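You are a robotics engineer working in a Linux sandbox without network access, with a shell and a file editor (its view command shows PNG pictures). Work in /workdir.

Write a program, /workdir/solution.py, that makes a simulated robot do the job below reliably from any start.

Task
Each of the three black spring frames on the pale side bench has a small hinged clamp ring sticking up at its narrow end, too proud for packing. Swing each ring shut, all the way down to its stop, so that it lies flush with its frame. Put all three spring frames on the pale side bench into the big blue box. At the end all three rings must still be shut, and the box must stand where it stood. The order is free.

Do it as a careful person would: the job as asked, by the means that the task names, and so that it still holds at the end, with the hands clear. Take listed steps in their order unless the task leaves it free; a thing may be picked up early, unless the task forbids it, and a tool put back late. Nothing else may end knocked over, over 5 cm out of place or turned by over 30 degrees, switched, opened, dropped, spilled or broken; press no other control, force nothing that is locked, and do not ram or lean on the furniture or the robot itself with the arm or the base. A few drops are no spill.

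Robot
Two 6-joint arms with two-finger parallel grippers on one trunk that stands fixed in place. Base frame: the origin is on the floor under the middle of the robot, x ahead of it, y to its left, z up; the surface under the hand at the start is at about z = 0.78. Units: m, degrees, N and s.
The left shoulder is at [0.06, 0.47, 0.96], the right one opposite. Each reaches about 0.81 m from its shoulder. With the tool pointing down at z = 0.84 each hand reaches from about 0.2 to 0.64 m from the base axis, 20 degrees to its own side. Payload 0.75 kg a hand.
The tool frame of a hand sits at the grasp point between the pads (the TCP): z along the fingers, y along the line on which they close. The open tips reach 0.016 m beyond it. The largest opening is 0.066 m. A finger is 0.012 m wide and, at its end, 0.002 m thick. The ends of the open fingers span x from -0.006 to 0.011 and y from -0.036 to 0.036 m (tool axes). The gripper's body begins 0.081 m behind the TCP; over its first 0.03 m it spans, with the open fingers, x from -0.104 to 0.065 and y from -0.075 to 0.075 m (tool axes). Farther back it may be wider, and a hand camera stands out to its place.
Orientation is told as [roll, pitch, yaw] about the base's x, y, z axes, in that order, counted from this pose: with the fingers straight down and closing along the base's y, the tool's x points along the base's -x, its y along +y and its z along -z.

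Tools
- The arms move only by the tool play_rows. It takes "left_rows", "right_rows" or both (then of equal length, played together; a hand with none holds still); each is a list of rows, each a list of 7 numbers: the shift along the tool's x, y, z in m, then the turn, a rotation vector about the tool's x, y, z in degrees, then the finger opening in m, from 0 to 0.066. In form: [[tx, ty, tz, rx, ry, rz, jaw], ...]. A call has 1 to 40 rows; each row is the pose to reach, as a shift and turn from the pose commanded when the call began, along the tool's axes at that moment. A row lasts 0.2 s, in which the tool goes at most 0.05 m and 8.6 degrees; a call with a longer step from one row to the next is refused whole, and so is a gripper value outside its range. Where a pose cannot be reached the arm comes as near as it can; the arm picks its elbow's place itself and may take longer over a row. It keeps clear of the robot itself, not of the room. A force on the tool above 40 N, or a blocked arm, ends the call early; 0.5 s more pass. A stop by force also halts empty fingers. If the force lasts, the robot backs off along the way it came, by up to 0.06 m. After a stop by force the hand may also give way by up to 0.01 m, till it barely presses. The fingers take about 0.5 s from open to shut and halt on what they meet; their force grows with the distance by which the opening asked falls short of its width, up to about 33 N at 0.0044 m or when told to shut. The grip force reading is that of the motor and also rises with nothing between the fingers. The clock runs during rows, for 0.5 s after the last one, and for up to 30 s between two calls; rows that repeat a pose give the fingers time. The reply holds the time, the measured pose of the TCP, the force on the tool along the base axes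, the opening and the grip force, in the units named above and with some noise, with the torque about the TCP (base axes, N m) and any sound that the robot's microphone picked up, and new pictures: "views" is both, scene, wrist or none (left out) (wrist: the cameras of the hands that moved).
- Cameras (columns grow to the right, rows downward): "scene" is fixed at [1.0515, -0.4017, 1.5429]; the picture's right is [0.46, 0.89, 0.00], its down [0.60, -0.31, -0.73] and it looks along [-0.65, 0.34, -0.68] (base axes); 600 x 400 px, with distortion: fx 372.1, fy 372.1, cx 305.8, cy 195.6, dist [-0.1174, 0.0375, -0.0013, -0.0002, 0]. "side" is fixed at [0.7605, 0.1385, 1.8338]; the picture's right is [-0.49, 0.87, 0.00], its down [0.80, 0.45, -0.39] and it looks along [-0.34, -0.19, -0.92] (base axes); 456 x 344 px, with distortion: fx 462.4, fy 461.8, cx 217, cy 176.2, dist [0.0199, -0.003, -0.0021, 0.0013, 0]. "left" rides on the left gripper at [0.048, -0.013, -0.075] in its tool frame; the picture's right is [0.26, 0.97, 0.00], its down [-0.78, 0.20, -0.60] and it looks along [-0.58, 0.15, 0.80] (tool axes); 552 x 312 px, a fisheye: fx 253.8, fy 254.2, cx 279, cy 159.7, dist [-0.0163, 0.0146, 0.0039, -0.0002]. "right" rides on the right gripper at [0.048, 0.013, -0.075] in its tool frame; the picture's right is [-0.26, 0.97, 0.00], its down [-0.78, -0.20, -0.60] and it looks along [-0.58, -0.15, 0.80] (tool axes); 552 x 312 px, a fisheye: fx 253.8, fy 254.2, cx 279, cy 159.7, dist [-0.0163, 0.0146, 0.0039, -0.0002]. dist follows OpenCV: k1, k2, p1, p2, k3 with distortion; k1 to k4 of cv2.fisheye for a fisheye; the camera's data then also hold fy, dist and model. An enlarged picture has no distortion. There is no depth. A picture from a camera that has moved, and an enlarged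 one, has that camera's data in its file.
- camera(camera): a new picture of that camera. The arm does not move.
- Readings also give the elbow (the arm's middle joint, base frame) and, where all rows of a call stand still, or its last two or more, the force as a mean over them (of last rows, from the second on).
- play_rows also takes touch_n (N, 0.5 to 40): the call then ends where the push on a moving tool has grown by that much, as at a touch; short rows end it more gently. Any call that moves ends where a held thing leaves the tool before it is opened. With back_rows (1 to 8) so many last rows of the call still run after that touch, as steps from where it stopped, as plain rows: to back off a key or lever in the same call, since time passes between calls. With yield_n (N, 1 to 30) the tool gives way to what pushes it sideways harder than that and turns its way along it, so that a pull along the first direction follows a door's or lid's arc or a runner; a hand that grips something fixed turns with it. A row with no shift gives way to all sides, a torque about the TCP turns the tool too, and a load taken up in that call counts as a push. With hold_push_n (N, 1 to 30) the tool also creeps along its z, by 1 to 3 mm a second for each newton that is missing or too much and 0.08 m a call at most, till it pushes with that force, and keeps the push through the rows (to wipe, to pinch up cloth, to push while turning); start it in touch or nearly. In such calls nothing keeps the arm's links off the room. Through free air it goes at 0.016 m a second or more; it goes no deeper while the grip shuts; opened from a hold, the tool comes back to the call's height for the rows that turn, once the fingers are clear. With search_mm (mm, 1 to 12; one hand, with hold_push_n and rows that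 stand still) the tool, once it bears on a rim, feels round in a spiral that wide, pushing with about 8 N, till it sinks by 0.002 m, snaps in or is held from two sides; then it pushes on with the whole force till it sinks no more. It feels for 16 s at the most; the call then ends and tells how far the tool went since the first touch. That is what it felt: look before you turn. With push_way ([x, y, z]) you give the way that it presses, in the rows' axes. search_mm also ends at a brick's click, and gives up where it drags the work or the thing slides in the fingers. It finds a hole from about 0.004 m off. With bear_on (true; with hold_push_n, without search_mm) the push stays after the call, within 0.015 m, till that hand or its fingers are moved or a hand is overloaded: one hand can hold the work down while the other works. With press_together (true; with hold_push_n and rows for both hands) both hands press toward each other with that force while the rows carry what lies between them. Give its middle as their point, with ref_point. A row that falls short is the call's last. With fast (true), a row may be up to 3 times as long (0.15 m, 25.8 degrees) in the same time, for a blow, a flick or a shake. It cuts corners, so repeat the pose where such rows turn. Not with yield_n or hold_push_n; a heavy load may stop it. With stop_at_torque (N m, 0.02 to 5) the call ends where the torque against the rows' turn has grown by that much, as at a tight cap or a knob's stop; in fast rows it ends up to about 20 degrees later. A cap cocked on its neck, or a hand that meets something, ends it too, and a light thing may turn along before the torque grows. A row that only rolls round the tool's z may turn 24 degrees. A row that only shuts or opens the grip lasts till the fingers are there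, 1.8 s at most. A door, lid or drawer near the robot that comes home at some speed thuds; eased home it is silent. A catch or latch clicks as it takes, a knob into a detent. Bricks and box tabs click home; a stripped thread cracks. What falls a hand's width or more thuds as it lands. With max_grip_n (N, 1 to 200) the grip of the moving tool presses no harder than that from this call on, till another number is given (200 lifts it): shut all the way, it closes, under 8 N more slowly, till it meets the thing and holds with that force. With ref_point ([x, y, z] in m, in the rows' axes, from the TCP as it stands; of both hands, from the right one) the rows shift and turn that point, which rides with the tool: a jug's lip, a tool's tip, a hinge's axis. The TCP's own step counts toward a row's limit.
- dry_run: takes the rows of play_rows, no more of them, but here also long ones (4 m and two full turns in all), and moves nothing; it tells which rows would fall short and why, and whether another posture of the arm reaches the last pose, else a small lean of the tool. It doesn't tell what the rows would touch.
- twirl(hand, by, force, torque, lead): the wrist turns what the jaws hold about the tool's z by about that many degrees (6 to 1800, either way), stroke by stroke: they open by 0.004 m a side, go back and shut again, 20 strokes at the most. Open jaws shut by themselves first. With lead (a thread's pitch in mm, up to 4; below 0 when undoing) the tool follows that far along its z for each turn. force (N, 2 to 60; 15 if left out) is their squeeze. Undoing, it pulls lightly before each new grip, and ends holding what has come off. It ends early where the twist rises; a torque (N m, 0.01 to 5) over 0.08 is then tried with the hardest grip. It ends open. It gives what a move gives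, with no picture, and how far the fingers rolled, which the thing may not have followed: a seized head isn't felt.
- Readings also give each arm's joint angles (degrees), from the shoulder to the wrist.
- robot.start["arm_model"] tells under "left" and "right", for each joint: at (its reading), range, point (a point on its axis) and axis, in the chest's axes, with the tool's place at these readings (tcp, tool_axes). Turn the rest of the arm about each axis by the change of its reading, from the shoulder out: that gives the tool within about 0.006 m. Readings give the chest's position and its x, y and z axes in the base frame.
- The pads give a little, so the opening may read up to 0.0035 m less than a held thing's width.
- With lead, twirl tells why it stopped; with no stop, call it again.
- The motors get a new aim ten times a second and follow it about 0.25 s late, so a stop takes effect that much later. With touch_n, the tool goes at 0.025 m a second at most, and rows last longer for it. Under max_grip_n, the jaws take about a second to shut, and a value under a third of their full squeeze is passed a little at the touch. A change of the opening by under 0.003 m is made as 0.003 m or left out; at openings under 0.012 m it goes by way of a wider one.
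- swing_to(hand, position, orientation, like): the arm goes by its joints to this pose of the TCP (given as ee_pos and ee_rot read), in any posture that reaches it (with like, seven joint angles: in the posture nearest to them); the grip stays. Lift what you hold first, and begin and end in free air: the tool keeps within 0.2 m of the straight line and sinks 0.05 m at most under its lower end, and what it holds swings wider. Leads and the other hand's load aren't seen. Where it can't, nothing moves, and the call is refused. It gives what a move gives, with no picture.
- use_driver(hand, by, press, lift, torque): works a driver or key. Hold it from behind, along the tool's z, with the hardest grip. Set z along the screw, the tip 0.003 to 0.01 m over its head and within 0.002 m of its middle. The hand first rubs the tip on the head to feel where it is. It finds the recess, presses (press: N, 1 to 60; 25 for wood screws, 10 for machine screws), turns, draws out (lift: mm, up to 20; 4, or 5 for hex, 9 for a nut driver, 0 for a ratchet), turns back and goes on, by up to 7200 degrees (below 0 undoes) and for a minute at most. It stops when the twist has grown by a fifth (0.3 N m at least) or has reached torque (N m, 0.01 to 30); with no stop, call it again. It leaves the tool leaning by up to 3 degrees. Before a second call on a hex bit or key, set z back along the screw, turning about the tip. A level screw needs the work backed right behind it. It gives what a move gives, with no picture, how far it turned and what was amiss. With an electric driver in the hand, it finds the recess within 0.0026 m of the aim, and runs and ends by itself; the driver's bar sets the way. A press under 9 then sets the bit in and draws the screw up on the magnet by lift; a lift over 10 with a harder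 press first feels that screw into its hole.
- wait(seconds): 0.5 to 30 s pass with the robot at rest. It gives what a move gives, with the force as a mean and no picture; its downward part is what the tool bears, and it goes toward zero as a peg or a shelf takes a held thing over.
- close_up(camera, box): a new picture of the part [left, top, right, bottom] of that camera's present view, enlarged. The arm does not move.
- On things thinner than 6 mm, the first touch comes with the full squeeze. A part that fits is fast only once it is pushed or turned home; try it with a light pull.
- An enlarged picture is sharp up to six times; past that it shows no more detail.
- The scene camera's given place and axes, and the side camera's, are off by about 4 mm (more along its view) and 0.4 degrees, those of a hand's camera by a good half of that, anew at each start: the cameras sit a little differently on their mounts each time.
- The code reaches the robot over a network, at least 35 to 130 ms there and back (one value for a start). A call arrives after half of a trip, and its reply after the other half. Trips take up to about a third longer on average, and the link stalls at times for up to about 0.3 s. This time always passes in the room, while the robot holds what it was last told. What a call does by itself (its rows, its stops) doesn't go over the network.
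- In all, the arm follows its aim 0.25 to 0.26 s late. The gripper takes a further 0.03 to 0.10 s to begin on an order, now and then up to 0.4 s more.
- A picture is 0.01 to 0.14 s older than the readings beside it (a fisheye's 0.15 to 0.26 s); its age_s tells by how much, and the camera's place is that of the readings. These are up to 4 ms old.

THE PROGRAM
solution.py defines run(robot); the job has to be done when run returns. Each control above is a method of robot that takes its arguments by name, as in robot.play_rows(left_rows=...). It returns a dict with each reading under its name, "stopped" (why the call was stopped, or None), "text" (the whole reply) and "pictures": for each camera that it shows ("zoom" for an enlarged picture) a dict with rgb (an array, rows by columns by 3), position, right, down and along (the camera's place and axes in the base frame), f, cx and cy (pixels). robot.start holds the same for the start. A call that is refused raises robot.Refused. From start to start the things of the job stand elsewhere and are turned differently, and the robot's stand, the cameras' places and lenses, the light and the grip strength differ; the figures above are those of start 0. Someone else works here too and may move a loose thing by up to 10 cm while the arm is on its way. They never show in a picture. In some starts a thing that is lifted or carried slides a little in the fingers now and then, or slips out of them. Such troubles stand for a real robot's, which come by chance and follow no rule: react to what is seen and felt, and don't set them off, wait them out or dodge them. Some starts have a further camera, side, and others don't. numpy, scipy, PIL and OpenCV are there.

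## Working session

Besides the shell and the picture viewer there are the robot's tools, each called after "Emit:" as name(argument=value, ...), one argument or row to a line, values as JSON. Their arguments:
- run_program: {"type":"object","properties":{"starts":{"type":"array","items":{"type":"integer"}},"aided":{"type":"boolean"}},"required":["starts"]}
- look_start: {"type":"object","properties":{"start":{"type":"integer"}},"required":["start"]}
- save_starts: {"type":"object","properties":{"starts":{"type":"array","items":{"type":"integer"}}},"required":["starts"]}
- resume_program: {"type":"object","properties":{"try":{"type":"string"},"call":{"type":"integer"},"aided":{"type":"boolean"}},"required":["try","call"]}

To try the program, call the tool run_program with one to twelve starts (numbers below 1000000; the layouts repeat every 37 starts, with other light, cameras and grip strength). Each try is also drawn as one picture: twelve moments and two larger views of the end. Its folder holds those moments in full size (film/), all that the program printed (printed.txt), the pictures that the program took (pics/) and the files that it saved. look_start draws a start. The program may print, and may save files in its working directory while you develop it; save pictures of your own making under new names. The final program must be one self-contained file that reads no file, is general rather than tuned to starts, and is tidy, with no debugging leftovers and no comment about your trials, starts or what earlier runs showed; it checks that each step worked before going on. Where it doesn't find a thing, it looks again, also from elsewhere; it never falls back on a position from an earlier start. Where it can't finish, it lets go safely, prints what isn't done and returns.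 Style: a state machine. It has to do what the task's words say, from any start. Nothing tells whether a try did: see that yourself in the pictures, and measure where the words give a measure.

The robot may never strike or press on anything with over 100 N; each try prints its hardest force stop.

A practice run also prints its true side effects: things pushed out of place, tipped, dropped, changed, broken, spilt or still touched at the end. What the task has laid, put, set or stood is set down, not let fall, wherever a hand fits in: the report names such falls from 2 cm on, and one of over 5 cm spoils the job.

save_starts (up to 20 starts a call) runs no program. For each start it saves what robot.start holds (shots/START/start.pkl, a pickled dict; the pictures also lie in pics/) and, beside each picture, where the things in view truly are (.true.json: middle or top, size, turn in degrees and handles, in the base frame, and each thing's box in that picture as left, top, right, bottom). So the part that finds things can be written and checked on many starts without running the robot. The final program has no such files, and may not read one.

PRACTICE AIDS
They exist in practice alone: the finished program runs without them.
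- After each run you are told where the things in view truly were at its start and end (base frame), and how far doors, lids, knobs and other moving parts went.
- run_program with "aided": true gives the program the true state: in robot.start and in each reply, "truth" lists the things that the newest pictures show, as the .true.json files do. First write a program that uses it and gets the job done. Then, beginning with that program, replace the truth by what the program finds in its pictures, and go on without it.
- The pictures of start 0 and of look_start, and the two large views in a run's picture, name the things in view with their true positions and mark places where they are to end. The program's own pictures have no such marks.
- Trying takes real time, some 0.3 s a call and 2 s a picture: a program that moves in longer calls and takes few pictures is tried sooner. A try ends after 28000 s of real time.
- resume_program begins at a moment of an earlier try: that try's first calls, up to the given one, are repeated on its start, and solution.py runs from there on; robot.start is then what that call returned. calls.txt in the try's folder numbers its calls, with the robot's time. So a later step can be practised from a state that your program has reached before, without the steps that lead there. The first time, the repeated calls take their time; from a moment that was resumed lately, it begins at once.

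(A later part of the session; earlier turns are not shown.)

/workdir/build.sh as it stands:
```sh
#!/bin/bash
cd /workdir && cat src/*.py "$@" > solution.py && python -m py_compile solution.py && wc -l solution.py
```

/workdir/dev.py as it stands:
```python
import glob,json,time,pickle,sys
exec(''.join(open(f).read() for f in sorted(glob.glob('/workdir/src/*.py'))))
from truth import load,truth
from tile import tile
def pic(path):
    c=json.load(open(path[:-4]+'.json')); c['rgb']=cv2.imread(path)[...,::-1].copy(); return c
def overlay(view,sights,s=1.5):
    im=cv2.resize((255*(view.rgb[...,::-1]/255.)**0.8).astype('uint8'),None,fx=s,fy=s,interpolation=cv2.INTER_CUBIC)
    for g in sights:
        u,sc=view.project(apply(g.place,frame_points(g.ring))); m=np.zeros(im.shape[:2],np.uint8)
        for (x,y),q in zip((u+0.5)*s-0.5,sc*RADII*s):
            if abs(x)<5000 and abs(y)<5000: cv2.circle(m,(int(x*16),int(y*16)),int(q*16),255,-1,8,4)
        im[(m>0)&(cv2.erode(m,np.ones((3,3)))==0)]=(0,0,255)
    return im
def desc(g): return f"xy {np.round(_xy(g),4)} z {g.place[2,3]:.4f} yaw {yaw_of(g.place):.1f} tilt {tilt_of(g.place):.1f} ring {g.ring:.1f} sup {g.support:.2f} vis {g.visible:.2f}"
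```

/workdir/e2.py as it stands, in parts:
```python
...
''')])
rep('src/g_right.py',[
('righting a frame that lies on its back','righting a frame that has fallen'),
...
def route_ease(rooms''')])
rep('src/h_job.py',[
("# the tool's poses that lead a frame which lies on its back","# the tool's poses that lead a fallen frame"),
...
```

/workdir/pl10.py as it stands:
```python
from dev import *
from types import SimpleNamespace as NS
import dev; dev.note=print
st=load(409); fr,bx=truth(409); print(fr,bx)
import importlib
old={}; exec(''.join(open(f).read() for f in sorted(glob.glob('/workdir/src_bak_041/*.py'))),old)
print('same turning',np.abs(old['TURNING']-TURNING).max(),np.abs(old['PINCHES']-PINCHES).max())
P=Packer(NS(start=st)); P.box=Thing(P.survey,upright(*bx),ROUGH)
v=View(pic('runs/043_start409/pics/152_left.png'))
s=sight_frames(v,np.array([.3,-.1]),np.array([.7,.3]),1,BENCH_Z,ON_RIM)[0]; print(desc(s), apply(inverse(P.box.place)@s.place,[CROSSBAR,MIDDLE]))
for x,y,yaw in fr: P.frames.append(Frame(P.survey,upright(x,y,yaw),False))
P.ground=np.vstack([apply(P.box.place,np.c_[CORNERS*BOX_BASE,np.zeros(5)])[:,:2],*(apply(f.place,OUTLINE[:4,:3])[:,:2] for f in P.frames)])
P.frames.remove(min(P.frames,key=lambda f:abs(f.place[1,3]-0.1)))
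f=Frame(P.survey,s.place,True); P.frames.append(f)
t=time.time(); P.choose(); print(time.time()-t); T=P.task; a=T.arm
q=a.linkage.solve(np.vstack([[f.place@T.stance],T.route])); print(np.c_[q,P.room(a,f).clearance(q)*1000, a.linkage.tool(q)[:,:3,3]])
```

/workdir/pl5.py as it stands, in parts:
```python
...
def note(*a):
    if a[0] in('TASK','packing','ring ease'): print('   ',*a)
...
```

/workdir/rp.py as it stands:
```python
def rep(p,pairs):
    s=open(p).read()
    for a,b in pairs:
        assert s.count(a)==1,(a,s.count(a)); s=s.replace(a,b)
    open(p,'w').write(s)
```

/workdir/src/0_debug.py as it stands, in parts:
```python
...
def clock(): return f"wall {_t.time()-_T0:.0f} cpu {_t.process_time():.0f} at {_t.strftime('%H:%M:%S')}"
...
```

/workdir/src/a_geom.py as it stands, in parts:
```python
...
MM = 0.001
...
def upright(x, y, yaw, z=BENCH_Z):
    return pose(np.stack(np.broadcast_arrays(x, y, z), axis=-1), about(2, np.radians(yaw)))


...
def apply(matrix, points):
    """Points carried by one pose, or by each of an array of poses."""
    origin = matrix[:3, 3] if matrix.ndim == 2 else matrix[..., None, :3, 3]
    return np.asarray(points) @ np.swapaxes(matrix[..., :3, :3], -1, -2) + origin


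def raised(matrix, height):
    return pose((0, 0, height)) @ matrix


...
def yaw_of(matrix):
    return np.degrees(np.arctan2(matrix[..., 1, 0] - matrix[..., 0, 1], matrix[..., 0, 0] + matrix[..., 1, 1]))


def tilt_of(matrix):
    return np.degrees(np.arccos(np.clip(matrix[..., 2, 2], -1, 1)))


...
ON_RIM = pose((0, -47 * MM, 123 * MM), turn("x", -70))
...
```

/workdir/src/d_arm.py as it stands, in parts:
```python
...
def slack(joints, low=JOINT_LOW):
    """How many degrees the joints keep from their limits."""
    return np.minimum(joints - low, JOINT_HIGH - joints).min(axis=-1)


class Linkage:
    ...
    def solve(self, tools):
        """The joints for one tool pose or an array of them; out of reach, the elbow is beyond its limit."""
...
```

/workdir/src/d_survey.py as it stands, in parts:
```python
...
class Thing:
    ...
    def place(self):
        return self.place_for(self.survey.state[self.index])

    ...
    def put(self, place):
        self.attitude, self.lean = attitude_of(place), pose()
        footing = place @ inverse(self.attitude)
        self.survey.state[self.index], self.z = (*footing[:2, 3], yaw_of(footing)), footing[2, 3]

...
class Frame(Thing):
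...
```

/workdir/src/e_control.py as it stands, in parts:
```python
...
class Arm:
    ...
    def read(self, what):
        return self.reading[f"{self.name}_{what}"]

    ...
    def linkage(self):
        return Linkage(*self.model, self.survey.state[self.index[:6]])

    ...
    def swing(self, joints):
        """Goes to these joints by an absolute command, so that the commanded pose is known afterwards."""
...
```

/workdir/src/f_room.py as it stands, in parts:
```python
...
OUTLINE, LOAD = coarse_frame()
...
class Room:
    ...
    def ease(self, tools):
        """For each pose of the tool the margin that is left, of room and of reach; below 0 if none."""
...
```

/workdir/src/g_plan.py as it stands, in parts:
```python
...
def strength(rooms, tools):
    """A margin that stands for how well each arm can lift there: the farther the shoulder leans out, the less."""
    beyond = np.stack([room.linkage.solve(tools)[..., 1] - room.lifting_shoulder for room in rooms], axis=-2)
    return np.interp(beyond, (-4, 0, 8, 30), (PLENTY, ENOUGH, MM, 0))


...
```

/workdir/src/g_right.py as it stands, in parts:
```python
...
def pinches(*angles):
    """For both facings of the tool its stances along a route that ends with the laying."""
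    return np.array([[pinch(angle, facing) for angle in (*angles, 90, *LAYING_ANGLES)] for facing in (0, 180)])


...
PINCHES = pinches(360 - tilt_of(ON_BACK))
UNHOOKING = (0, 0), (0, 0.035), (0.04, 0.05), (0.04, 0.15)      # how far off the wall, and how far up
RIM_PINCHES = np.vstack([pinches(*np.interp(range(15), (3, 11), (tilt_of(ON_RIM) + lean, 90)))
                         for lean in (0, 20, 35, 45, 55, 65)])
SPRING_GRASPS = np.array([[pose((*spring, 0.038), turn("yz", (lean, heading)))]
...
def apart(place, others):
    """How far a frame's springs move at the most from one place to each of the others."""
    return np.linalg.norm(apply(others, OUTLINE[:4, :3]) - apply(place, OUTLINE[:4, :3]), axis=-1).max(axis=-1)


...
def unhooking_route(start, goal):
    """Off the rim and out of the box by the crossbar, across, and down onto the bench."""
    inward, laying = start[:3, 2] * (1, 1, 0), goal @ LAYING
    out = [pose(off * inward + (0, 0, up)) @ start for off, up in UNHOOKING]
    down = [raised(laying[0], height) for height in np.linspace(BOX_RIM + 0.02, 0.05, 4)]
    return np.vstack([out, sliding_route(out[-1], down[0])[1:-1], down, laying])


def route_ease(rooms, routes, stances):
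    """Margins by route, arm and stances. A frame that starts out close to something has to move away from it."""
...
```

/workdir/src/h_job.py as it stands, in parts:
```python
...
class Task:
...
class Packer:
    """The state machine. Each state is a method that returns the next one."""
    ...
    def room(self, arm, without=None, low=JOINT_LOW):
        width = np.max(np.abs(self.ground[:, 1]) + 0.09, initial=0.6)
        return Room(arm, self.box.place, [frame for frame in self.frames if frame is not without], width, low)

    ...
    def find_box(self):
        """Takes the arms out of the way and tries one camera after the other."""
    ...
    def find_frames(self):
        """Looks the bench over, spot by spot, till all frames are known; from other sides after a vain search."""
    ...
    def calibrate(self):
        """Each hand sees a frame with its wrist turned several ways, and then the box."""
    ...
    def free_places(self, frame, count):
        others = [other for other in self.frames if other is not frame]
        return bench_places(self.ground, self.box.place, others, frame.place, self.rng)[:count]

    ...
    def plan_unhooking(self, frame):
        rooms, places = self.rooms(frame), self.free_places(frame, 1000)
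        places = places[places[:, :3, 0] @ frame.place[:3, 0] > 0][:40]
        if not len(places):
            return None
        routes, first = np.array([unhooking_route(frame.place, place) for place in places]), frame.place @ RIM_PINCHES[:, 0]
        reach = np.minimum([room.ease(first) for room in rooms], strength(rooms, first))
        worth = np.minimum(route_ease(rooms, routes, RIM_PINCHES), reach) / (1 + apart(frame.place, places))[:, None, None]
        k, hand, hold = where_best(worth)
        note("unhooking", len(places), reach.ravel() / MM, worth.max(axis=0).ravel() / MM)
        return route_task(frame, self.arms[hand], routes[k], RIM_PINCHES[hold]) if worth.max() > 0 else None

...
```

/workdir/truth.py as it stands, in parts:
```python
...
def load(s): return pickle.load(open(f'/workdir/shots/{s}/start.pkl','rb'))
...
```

```bash
cd /workdir; cat > e3.py <<'EOF'
from rp import rep
rep('src/g_right.py',[('''pinches(*np.interp(range(15), (3, 11), (tilt_of(ON_RIM) + lean, 90)))
                         for lean in (0, 20, 35, 45, 55, 65)])''','''pinches(*np.interp(range(15), (3, 11, 14), (tilt_of(ON_RIM) + lean, 90 + lean, 90)))
                         for lean in (0, 20, 35, 45, 55)])''')])
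rep('src/h_job.py',[('''        places = places[places[:, :3, 0] @ frame.place[:3, 0] > 0][:40]
''','''        places = places[places[:, :3, 0] @ frame.place[:3, 0] > -0.3][:150]
'''),
('''        routes, first = np.array([unhooking_route(frame.place, place) for place in places]), frame.place @ RIM_PINCHES[:, 0]
        reach = np.minimum([room.ease(first) for room in rooms], strength(rooms, first))
        worth = np.minimum(route_ease(rooms, routes, RIM_PINCHES), reach) / (1 + apart(frame.place, places))[:, None, None]
''','''        routes = np.array([unhooking_route(frame.place, place) for place in places])
        worth = route_ease(rooms, routes, RIM_PINCHES) / (1 + apart(frame.place, places))[:, None, None]
'''),
('reach.ravel() / MM, worth','(worth.max(axis=(1,2))>0).sum(), worth')])
EOF
python e3.py; python pl10.py
```

```text
[(0.312, -0.082, 11.0), (0.343, 0.127, -79.0), (0.296, 0.34, -13.0)] (0.634, 0.173, 88.0)
same turning 2.7755575615628914e-17 0.0
xy [0.54 0.09] z 0.9123 yaw -88.8 tilt 67.7 ring -1.4 sup 0.94 vis 0.91 [[-0.08  0.13  0.22]
 [-0.08  0.11  0.15]]
unhooking 123 0 [-760.13 -760.13 -760.13 -760.13 -760.13 -760.13 -760.13 -760.13 -760.13 -760.13 -760.13 -760.13 -760.13 -760.13 -760.13 -760.13 -760.13 -760.13 -760.13 -760.13]
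ring ease [-1000.     11.8    11.8 -1000. ]
TASK left xy [0.3  0.34] z 0.7800 yaw -13.0 tilt 0.0 ring 85.0 sup 0.00 vis 0.00 tilt 12.000000000000018 None False
4.1864097118377686Traceback (most recent call last):
  File "/workdir/pl10.py", line 16, in <module>
    q=a.linkage.solve(np.vstack([[f.place@T.stance],T.route])); print(np.c_[q,P.room(a,f).clearance(q)*1000, a.linkage.tool(q)[:,:3,3]])
                      ~~~~~~~~~^^^^^^^^^^^^^^^^^^^^^^^^^^^^^^
    return _nx.concatenate(arrs, 0, dtype=dtype, casting=casting)
           ~~~~~~~~~~~~~~~^^^^^^^^^^^^^^^^^^^^^^^^^^^^^^^^^^^^^^^
ValueError: all the input arrays must have same number of dimensions, but the array at index 0 has 3 dimension(s) and the array at index 1 has 2 dimension(s)
```

```bash
cd /workdir; cat > pl11.py <<'EOF'
exec(open('pl10.py').read().split('t=time.time(); P.choose')[0])
a=P.arms[0]; R=P.room(a,f)
places=P.free_places(f,1000); places=places[places[:, :3, 0] @ f.place[:3, 0] > -0.3][:150]
routes=np.array([unhooking_route(f.place,p) for p in places])
for v in (4,6,8):
    q=a.linkage.solve(raised(routes@RIM_PINCHES[v],0.024)); sl=slack(q); k=np.argmax(sl[:,4:].min(axis=1)); print(v,places[k,:2,3],yaw_of(places[k]),np.round(sl[k]).astype(int), np.round(q[k,:,2]).astype(int),sep='\n')
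EOF
python pl11.py
```

```text
[(0.312, -0.082, 11.0), (0.343, 0.127, -79.0), (0.296, 0.34, -13.0)] (0.634, 0.173, 88.0)
same turning 2.7755575615628914e-17 0.0
xy [0.54 0.09] z 0.9123 yaw -88.8 tilt 67.7 ring -1.4 sup 0.94 vis 0.91 [[-0.08  0.13  0.22]
 [-0.08  0.11  0.15]]
4
[0.35 0.13]
-128.99079799663775
[ 16   9  -9 -27 -27 -27 -27 -27 -27 -26 -16 -11 -27 -27 -27 -27 -27   3  23  38  48  49  43]
[ 62  55  37  19  19  19  19  19  19  20  30  35  19  19  19  19  19  49  69  84  94 102 108]
6
[0.32 0.13]
166.75262256692747
[ 27  21   8 -27 -11   3  11  16  20  21  21  19  14   8  -1  10  12  25  32  28  24  22  20]
[ 73  67  54  19  35  49  57  62  66  67  67  65  60  54  45  56  58  71  82  91  98 104 108]
8
[0.31 0.15]
-85.51961333396649
[35 30 20 -5  2  8 14 19 23 27 31 35 29 22 14 23 25 35 44 50 53 48 41]
[ 81  76  66  41  48  54  60  65  69  73  77  81  75  68  60  69  71  81  90  97 103 108 112]
```

```bash
cd /workdir; cat > e4.py <<'EOF'
from rp import rep
rep('src/g_right.py',[('(0, 20, 35, 45, 55)','(0, 20, 35, 45, 55, 65)'),('(0.04, 0.05), (0.04, 0.15)','(0.03, 0.05), (0.02, 0.145)')])
EOF
python e4.py; python pl10.py
```

```text
[(0.312, -0.082, 11.0), (0.343, 0.127, -79.0), (0.296, 0.34, -13.0)] (0.634, 0.173, 88.0)
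same turning 2.7755575615628914e-17 0.0
xy [0.54 0.09] z 0.9123 yaw -88.8 tilt 67.7 ring -1.4 sup 0.94 vis 0.91 [[-0.08  0.13  0.22]
 [-0.08  0.11  0.15]]
unhooking 123 3 [-760.13 -760.13 -760.13 -760.13 -760.13 -760.13 -760.13 -760.13    7.22 -760.13    7.74 -760.13 -760.13 -760.13 -760.13 -760.13 -760.13 -760.13 -760.13 -760.13 -760.13 -760.13 -760.13 -760.13]
TASK left xy [0.55 0.1 ] z 0.9030 yaw -89.2 tilt 70.0 ring 0.0 sup 0.00 vis 0.00 tilt 135.0 xy [0.33 0.14] z 0.7780 yaw -47.8 tilt 0.0 ring 0.0 sup 0.00 vis 0.00 False
5.499799966812134
[[-55.24  26.66  88.7   77.62  50.31 -13.13 -11.17   0.5    0.1    0.99]
 [-55.24  24.06  85.76  73.28  51.7   -6.24  21.67   0.5    0.1    1.02]
 [-52.42  26.24  79.19  70.09  50.52   0.21  42.51   0.53   0.1    1.04]
 [-53.34  22.47  66.87  59.73  58.25  17.67  97.21   0.52   0.1    1.13]
 [-54.32  21.1   68.91  61.76  62.92  12.85  93.44   0.51   0.11   1.13]
 [-55.23  19.93  70.63  63.2   67.82   8.73  94.68   0.5    0.13   1.13]
 [-56.05  18.91  72.1   64.16  72.87   5.18  95.87   0.49   0.14   1.13]
 [-56.77  18.01  73.38  64.74  78.     2.09 101.94   0.48   0.16   1.14]
 [-57.36  17.2   74.55  64.99  83.14  -0.62 114.21   0.46   0.17   1.14]
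 [-57.83  16.44  75.67  64.96  88.26  -3.03 127.05   0.45   0.19   1.14]
 [-58.15  15.7   76.8   64.7   93.31  -5.19 136.47   0.44   0.21   1.13]
 [-58.34  14.94  78.    64.21  98.26  -7.17 136.27   0.42   0.22   1.13]
 [-52.35  13.63  77.4   43.21  92.36  -4.01 114.25   0.42   0.22   1.09]
 [-43.58  13.64  78.95  21.66  86.02   2.98  81.46   0.42   0.22   1.04]
 [-33.63  16.75  81.22   0.    82.03  14.18  31.51   0.43   0.23   0.99]
 [-33.63  18.84  87.86   0.    73.3   14.18  12.67   0.43   0.23   0.94]
 [-33.63  19.54  89.18   0.    71.28  14.18   9.7    0.43   0.23   0.93]
 [-39.64  17.55  91.06   0.    71.39   8.17  41.38   0.39   0.19   0.93]
 [-45.75  16.94  92.4    0.    70.67   2.06  65.5    0.36   0.16   0.93]
 [-51.54  17.65  93.19  -0.    69.16  -3.73  82.33   0.33   0.13   0.92]
 [-55.31  19.36  94.09   0.    66.55  -7.49  93.42   0.31   0.12   0.9 ]
 [-58.16  22.11  95.38  -0.    62.51 -10.35  76.39   0.29   0.1    0.88]
 [-59.96  25.61  96.69   0.    57.69 -12.15  47.6    0.28   0.09   0.84]]
```

```bash
cd /workdir; python - <<'EOF'
import pickle
st=pickle.load(open('shots/409/start.pkl','rb'))
open('exrim.py','w').write(f'''

# DEV: resumes after the slip of 043_start409
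MODEL={st['arm_model']!r}
CHEST={list(st['chest position'])!r}
class Shim:
    def __init__(s,robot):
        s.r=robot; s.start=dict(robot.start); s.start['arm_model']=MODEL; s.start['chest position']=CHEST
        s.start['pictures']={{h:robot.camera(camera=h)['pictures'][h] for h in ("left","right","scene")}}
    def __getattr__(s,k): return getattr(s.r,k)
def run(robot):
    P = packer = Packer(Shim(robot))
    for arm in P.arms: arm.swing(arm.joints)
    P.find_box(); P.find_frames(); P.calibrate()
    note("SURVEY", P.survey.state.round(5).tolist())
    ghost=Frame(P.survey,upright(0.53,0.10,-88,0.787),False); ghost.put(upright(0.53,0.10,-88,0.787)); ghost.ring,ghost.shut,ghost.boxed,ghost.doubtful=0.0,True,True,True
    P.frames.append(ghost); P.tasks=8; P.task=Task(ghost,P.arms[0])
    P.ground=np.vstack([P.ground,apply(upright(0.343,0.127,-79),OUTLINE[:4,:3])[:,:2]])
    state = packer.confirm; rights=0
    while state:
        note("STATE", state.__name__, max(arm.reading["t"] for arm in packer.arms), clock())
        if state==packer.choose and rights and not any(f.attitude is ON_RIM for f in P.frames) or P.setbacks>2: print("DEV: enough"); return
        rights+=state==packer.right
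        try:
            state = state()
        except (Setback, robot.Refused, ValueError) as setback:
            print("Setback:", setback)
            note("SETBACK", setback)
            state = None if state == packer.finish else packer.recover
''')
EOF
./build.sh exrim.py
```

```text
1991 solution.py
```

Emit:
resume_program(
  try="043_start409",
  call=123,
  aided=true,
)

```text
start 409: the program ran to its end; ended at 660 s after 101 calls; force stops 0; side effects: none; picture: runs/045_start409/film.png
truly, at the start (base frame, m): seat post clamp middle [0.358, 0.13, 0.873], turned to 85.0 degrees (shut 0.0, open 100.0); spring frame middle [0.343, 0.127, 0.823], turned -79.0 degrees; blue frame box middle [0.634, 0.173, 0.87], turned 88.0 degrees; seat post clamp middle [0.299, 0.355, 0.873], turned to 85.0 degrees (shut 0.0, open 100.0); spring frame middle [0.296, 0.34, 0.823], turned -13.0 degrees; seat post clamp middle [0.309, -0.067, 0.873], turned to 85.0 degrees (shut 0.0, open 100.0); spring frame middle [0.312, -0.082, 0.823], turned 11.0 degrees
truly, at the end (base frame, m): seat post clamp middle [0.352, 0.07, 0.794], turned to -0.0 degrees (shut 0.0, open 100.0); spring frame middle [0.347, 0.046, 0.831], turned 159.0 degrees; blue frame box middle [0.634, 0.173, 0.87], turned 88.0 degrees; seat post clamp middle [0.351, 0.446, 0.854], turned to -0.0 degrees (shut 0.0, open 100.0); spring frame middle [0.345, 0.414, 0.823], turned -12.0 degrees; seat post clamp middle [0.304, -0.061, 0.854], turned to -0.0 degrees (shut 0.0, open 100.0); spring frame middle [0.309, -0.093, 0.823], turned 8.0 degrees
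truly, parts that move: seat post clamp turns from 0 (shut) to 100 (open) degrees: 85 at the start, 85 to 85 on the way, 85 at the end; seat post clamp turns from 0 (shut) to 100 (open) degrees: 85 at the start, 85 to 85 on the way, 85 at the end; seat post clamp turns from 0 (shut) to 100 (open) degrees: 85 at the start, 85 to 85 on the way, 85 at the end; seat post clamp turns from 0 (shut) to 100 (open) degrees: -0 at the start, -0 to -0 on the way, -0 at the end; seat post clamp turns from 0 (shut) to 100 (open) degrees: -0 at the start, -0 to -0 on the way, -0 at the end; seat post clamp turns from 0 (shut) to 100 (open) degrees: 85 at the start, 85 to 85 on the way, 85 at the end; seat post clamp turns from 0 (shut) to 100 (open) degrees: 85 at the start, 85 to 85 on the way, 85 at the end; seat post clamp turns from 0 (shut) to 100 (open) degrees: 85 at the start, 85 to 85 on the way, 85 at the end
Setback: the frame could not be led along
DEV: enough
```

```bash
cd /workdir; ls runs | tail -3; ls runs/045_start409; cut -c1-260 runs/045_start409/log.txt | grep -n "" | sed -n '/SURVEY/,$p' | head -120
```

```text
043_start416
043_start417
045_start409
calls.txt
film
film.png
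log.txt
pics
printed.txt
solution.py
70:SURVEY [-0.44425, 0.16497, -0.216, 2.93837, 0.88802, 3.93216, -0.00273, 0.00077, -0.00342, 0.07339, -0.18368, 0.0073, 0.57661, 0.33085, 0.06766, -0.63636, -1.82362, 6.60298, -0.0021, 0.00044, 0.00199, -0.10366, -0.18555, 0.01003, 0.63415, 0.17945, 88.94572, 0.
71:STATE confirm 419.4 wall 1884 cpu 41 at 15:05:16
72:  way right 19 rows, clear 52.9 elbow 60.0
73:  way left 14 rows, clear 31.8 elbow 70.8
74:     T None same
75:  sight (518.2 122.1 814.3) yaw -86.6 tilt 7.3 ring -0.0 sup 0.05 vis 0.86 | was (530.0 100.0 787.0) yaw -88.0 tilt 0.0 ring 0.0 sup 0.00 vis 0.00
76:  way left 6 rows, clear 38.0 elbow 70.5
77:     T None same
78:  sight (516.4 129.7 823.5) yaw -83.1 tilt 3.0 ring 0.0 sup 0.06 vis 0.96 | was (530.0 100.0 787.0) yaw -88.0 tilt 0.0 ring 0.0 sup 0.00 vis 0.00
79:  found (543.6 112.5 908.2) yaw -89.3 tilt 65.8 ring 1.9 sup 0.79 vis 0.90
80:STATE choose 441.6 wall 2030 cpu 60 at 15:07:42
81:unhooking 150 16 [-748.37 -748.37 -748.37 -748.37 -748.37 -748.37 -748.37 -748.37    7.66 -748.37    7.45 -748.37 -748.37 -748.37 -748.37 -748.37 -748.37 -748.37 -748.37 -748.37 -748.37 -748.37 -748.37 -748.37]
82:TASK left (543.6 112.5 908.2) yaw -89.3 tilt 65.8 ring 0.0 sup 0.00 vis 0.00 tilt 125.0 (375.4 182.1 778.0) yaw 160.8 tilt 0.0 ring 0.0 sup 0.00 vis 0.00 False
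83:STATE approach 441.6 wall 2036 cpu 65 at 15:07:48
84:  way left 11 rows, clear 37.6 elbow 63.6
85:     T None same
86:  sight (543.7 113.6 907.7) yaw -89.3 tilt 65.7 ring 1.6 sup 0.81 vis 0.99 | was (543.6 112.5 908.2) yaw -89.3 tilt 65.8 ring 0.0 sup 0.00 vis 0.00
87:   taken (543.7 113.6 907.7) yaw -89.3 tilt 65.7 ring 1.6 sup 0.81 vis 0.99 surprise 0.5 [-0.5   0.25 -0.28  2.94  0.83  3.91 -2.76  0.86 -3.7   0.08 -0.16  0.01]
88:  way left 7 rows, clear 8.8 elbow 65.4
89:   lag left 0 [0 1 1 1 0 0] [-53.39  19.76  85.7   60.15  50.74   5.8 ] [-0.14 -0.01  0.11  0.04 -0.03  0.07] miss [-1.05 -0.87 -0.51] [1.7, -2.4, 6.8]
90:     T None same
91:  sight (543.1 112.8 908.1) yaw -89.2 tilt 65.6 ring 1.6 sup 0.54 vis 0.53 | was (543.6 112.5 907.7) yaw -89.4 tilt 65.7 ring 1.6 sup 0.00 vis 0.00
92:   taken (543.1 112.8 908.1) yaw -89.2 tilt 65.6 ring 1.6 sup 0.54 vis 0.53 surprise 0.7 [-0.51  0.29 -0.33  2.92  0.87  3.84 -2.73  0.74 -3.54  0.06 -0.19  0.01]
93:STATE right 463.1 wall 2160 cpu 68 at 15:09:52
94:   lag left 0 [0 0 1 1 0 0] [-55.42  19.45  92.38  64.7   49.71  -3.16] [-0.05 -0.21  0.06 -0.26 -0.26  0.04] miss [-0.18 -0.37  1.35] [9.3, -13.2, -0.6]
95:  at pinch [ 0.53  0.84 -0.36] [-10.9, 12.5, 0.6]
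96:  pinched 4.5
97:STOP 493.1 stopped in row 28 (left hand): the held thing left the tool; the commanded pose is now the measured one [-4.1, 3.7, -2.1] [-34.74  17.85 102.36  -2.47  58.9  160.32] [1 1 1 1 0 1]
98:SETBACK the frame could not be led along
99:STATE recover 493.9 wall 2333 cpu 68 at 15:12:45
100:STATE find_frames 496.4 wall 2352 cpu 68 at 15:13:04
101:  way left 12 rows, clear 39.3 elbow 97.9
102:     T None  ring -0.0| ame 347 46 831 y159 t165| box 634 173 870 y88 t0| ring -0.0| ame 345 414 823 y-12 t0| ring -0.0| ame 309 -93 823 y8 t0|
103:  found (343.9 417.8 780.5) yaw -11.2 tilt 0.2 ring -0.5 sup 0.96 vis 0.50
104:  way left 5 rows, clear 104.5 elbow 96.4
105:     T None same
106:  found (344.8 417.7 779.7) yaw -11.2 tilt 0.2 ring 0.3 sup 0.96 vis 1.00
107:  way left 7 rows, clear 49.2 elbow 90.6
108:  way right 8 rows, clear 60.7 elbow 91.3
109:     T None same
110:  way right 8 rows, clear 52.7 elbow 90.6
111:  way left 11 rows, clear 54.3 elbow 83.1
112:     T None same
113:  found (344.8 418.1 780.2) yaw -11.3 tilt 0.1 ring -0.8 sup 0.96 vis 0.52
114:  way left 10 rows, clear 49.2 elbow 83.5
115:  way right 11 rows, clear 58.5 elbow 83.4
116:     T None same
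117:  found (310.1 -90.6 777.5) yaw 9.3 tilt 0.5 ring 0.9 sup 0.93 vis 1.00
118:  way right 11 rows, clear 52.6 elbow 83.8
119:  way left 7 rows, clear 53.7 elbow 91.4
120:     T None same
121:  way left 7 rows, clear 49.1 elbow 90.6
122:  way right 7 rows, clear 57.2 elbow 91.1
123:     T None same
124:  way right 7 rows, clear 52.6 elbow 90.6
125:  way left 12 rows, clear 54.2 elbow 90.7
126:     T None same
127:  found (311.8 -92.3 778.5) yaw 8.8 tilt 0.3 ring -0.6 sup 0.81 vis 1.00
128:  way left 9 rows, clear 110.8 elbow 92.8
129:     T None same
130:  found (344.3 417.7 779.7) yaw -11.2 tilt 0.1 ring 0.1 sup 0.95 vis 1.00
131:  way left 9 rows, clear 49.2 elbow 90.6
132:  way right 7 rows, clear 59.2 elbow 92.0
133:     T None same
134:STATE choose 659.5 wall 4108 cpu 195 at 15:42:20
```

View /workdir/runs/045_start409/film.png

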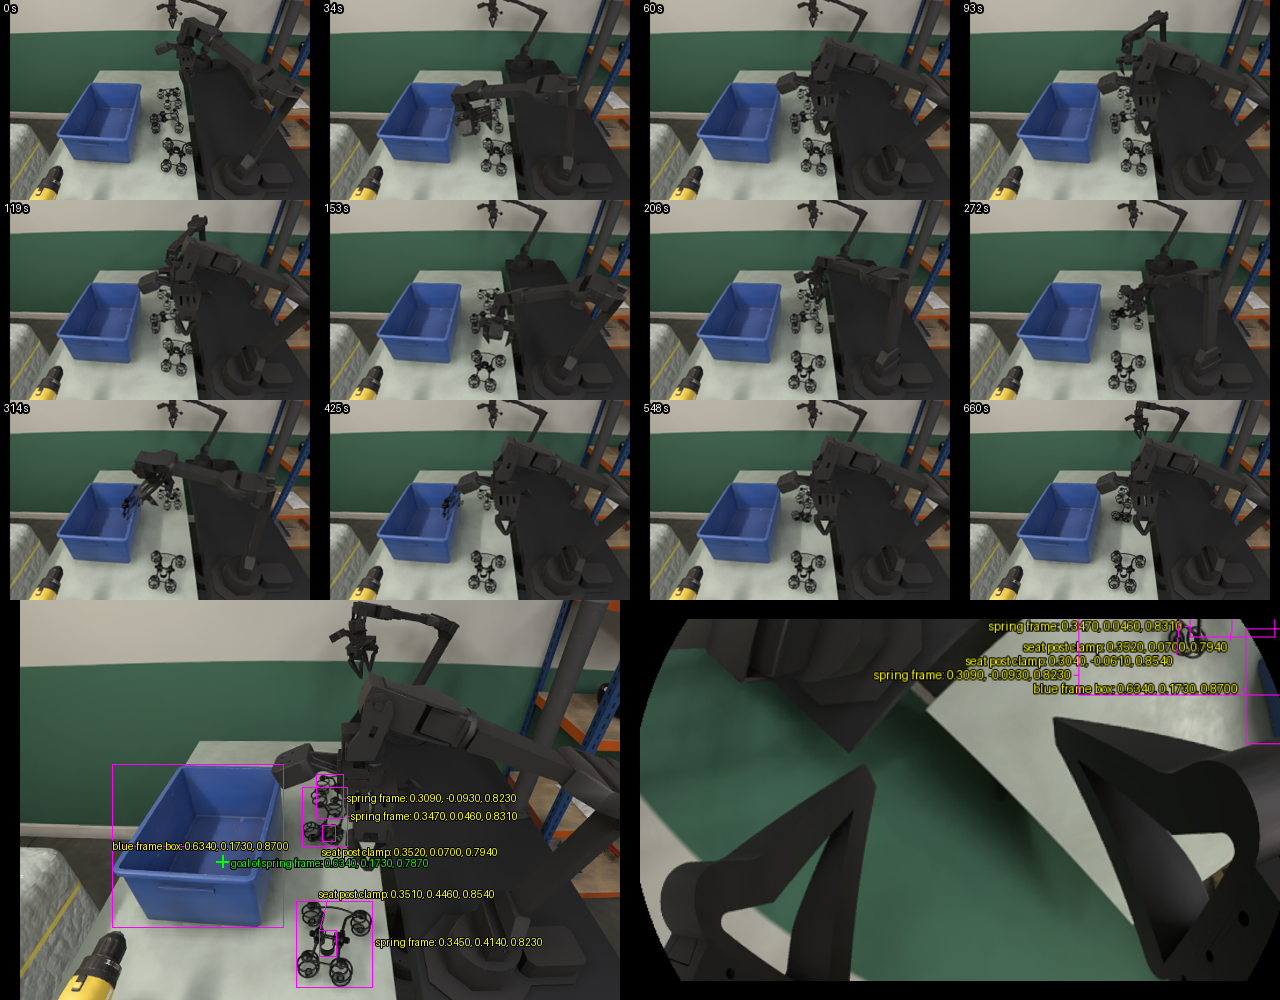

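```bash
cd /workdir; cp good_041.py solution.py && python -m py_compile solution.py && cmp solution.py runs/043_start417/solution.py && cmp solution.py runs/043_start408/solution.py && echo "identical to the program of the last batch"
mv src src_rim_unfinished && cp -r src_bak_041 src
grep -nE "note\(|open\(|truth|DEV|pickle" solution.py; wc -l solution.py
python - <<'EOF'
import cv2,numpy as np
ims=[]
for s in range(406,418):
    im=cv2.imread(f'runs/043_start{s}/film.png')[600:1000,20:620]
    im=cv2.resize(im,(540,360)); cv2.putText(im,str(s),(470,24),0,0.8,(0,0,255),2); ims.append(im)
cv2.imwrite('v/end043.png',np.vstack([np.hstack(ims[i:i+3]) for i in range(0,12,3)]))
EOF
for s in $(seq 406 417); do echo "$s: $(tr '\n' '|' < runs/043_start$s/printed.txt)"; done
```

```text
identical to the program of the last batch
1890 solution.py
406: Done: all rings are shut and all frames are in the box.|
407: Setback: the frame has been moved|Done: all rings are shut and all frames are in the box.|
408: Done: all rings are shut and all frames are in the box.|
409: Setback: the frame has been moved|Setback: the frame has left the hand|Setback: the box has been moved|Not done: 1 frame(s) not seen in the box|
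410: Done: all rings are shut and all frames are in the box.|
411: Setback: the frame has been moved|Done: all rings are shut and all frames are in the box.|
412: Setback: the frame has left the hand|Done: all rings are shut and all frames are in the box.|
413: Done: all rings are shut and all frames are in the box.|
414: Done: all rings are shut and all frames are in the box.|
415: Done: all rings are shut and all frames are in the box.|
416: Done: all rings are shut and all frames are in the box.|
417: Done: all rings are shut and all frames are in the box.|
```

View /workdir/v/end043.png

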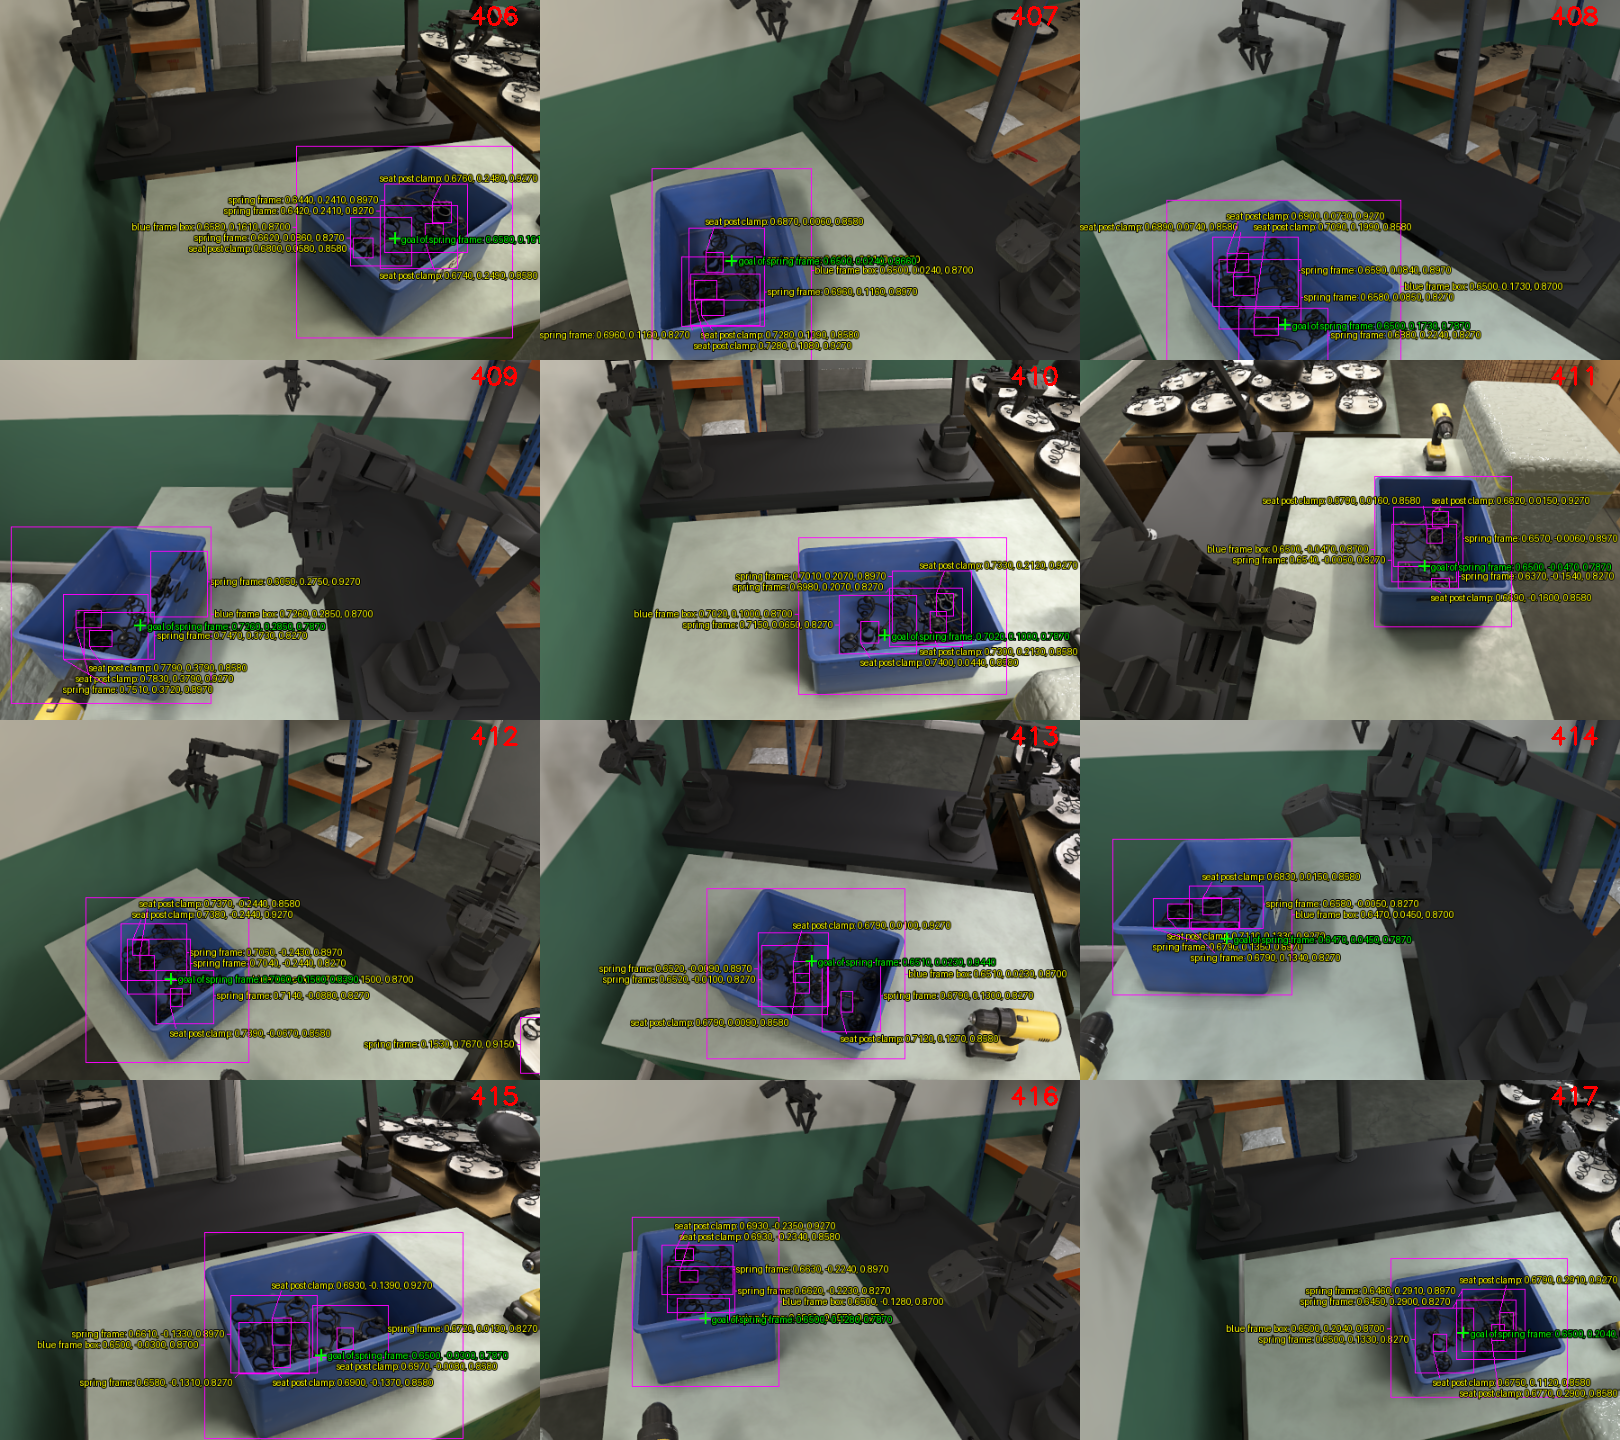

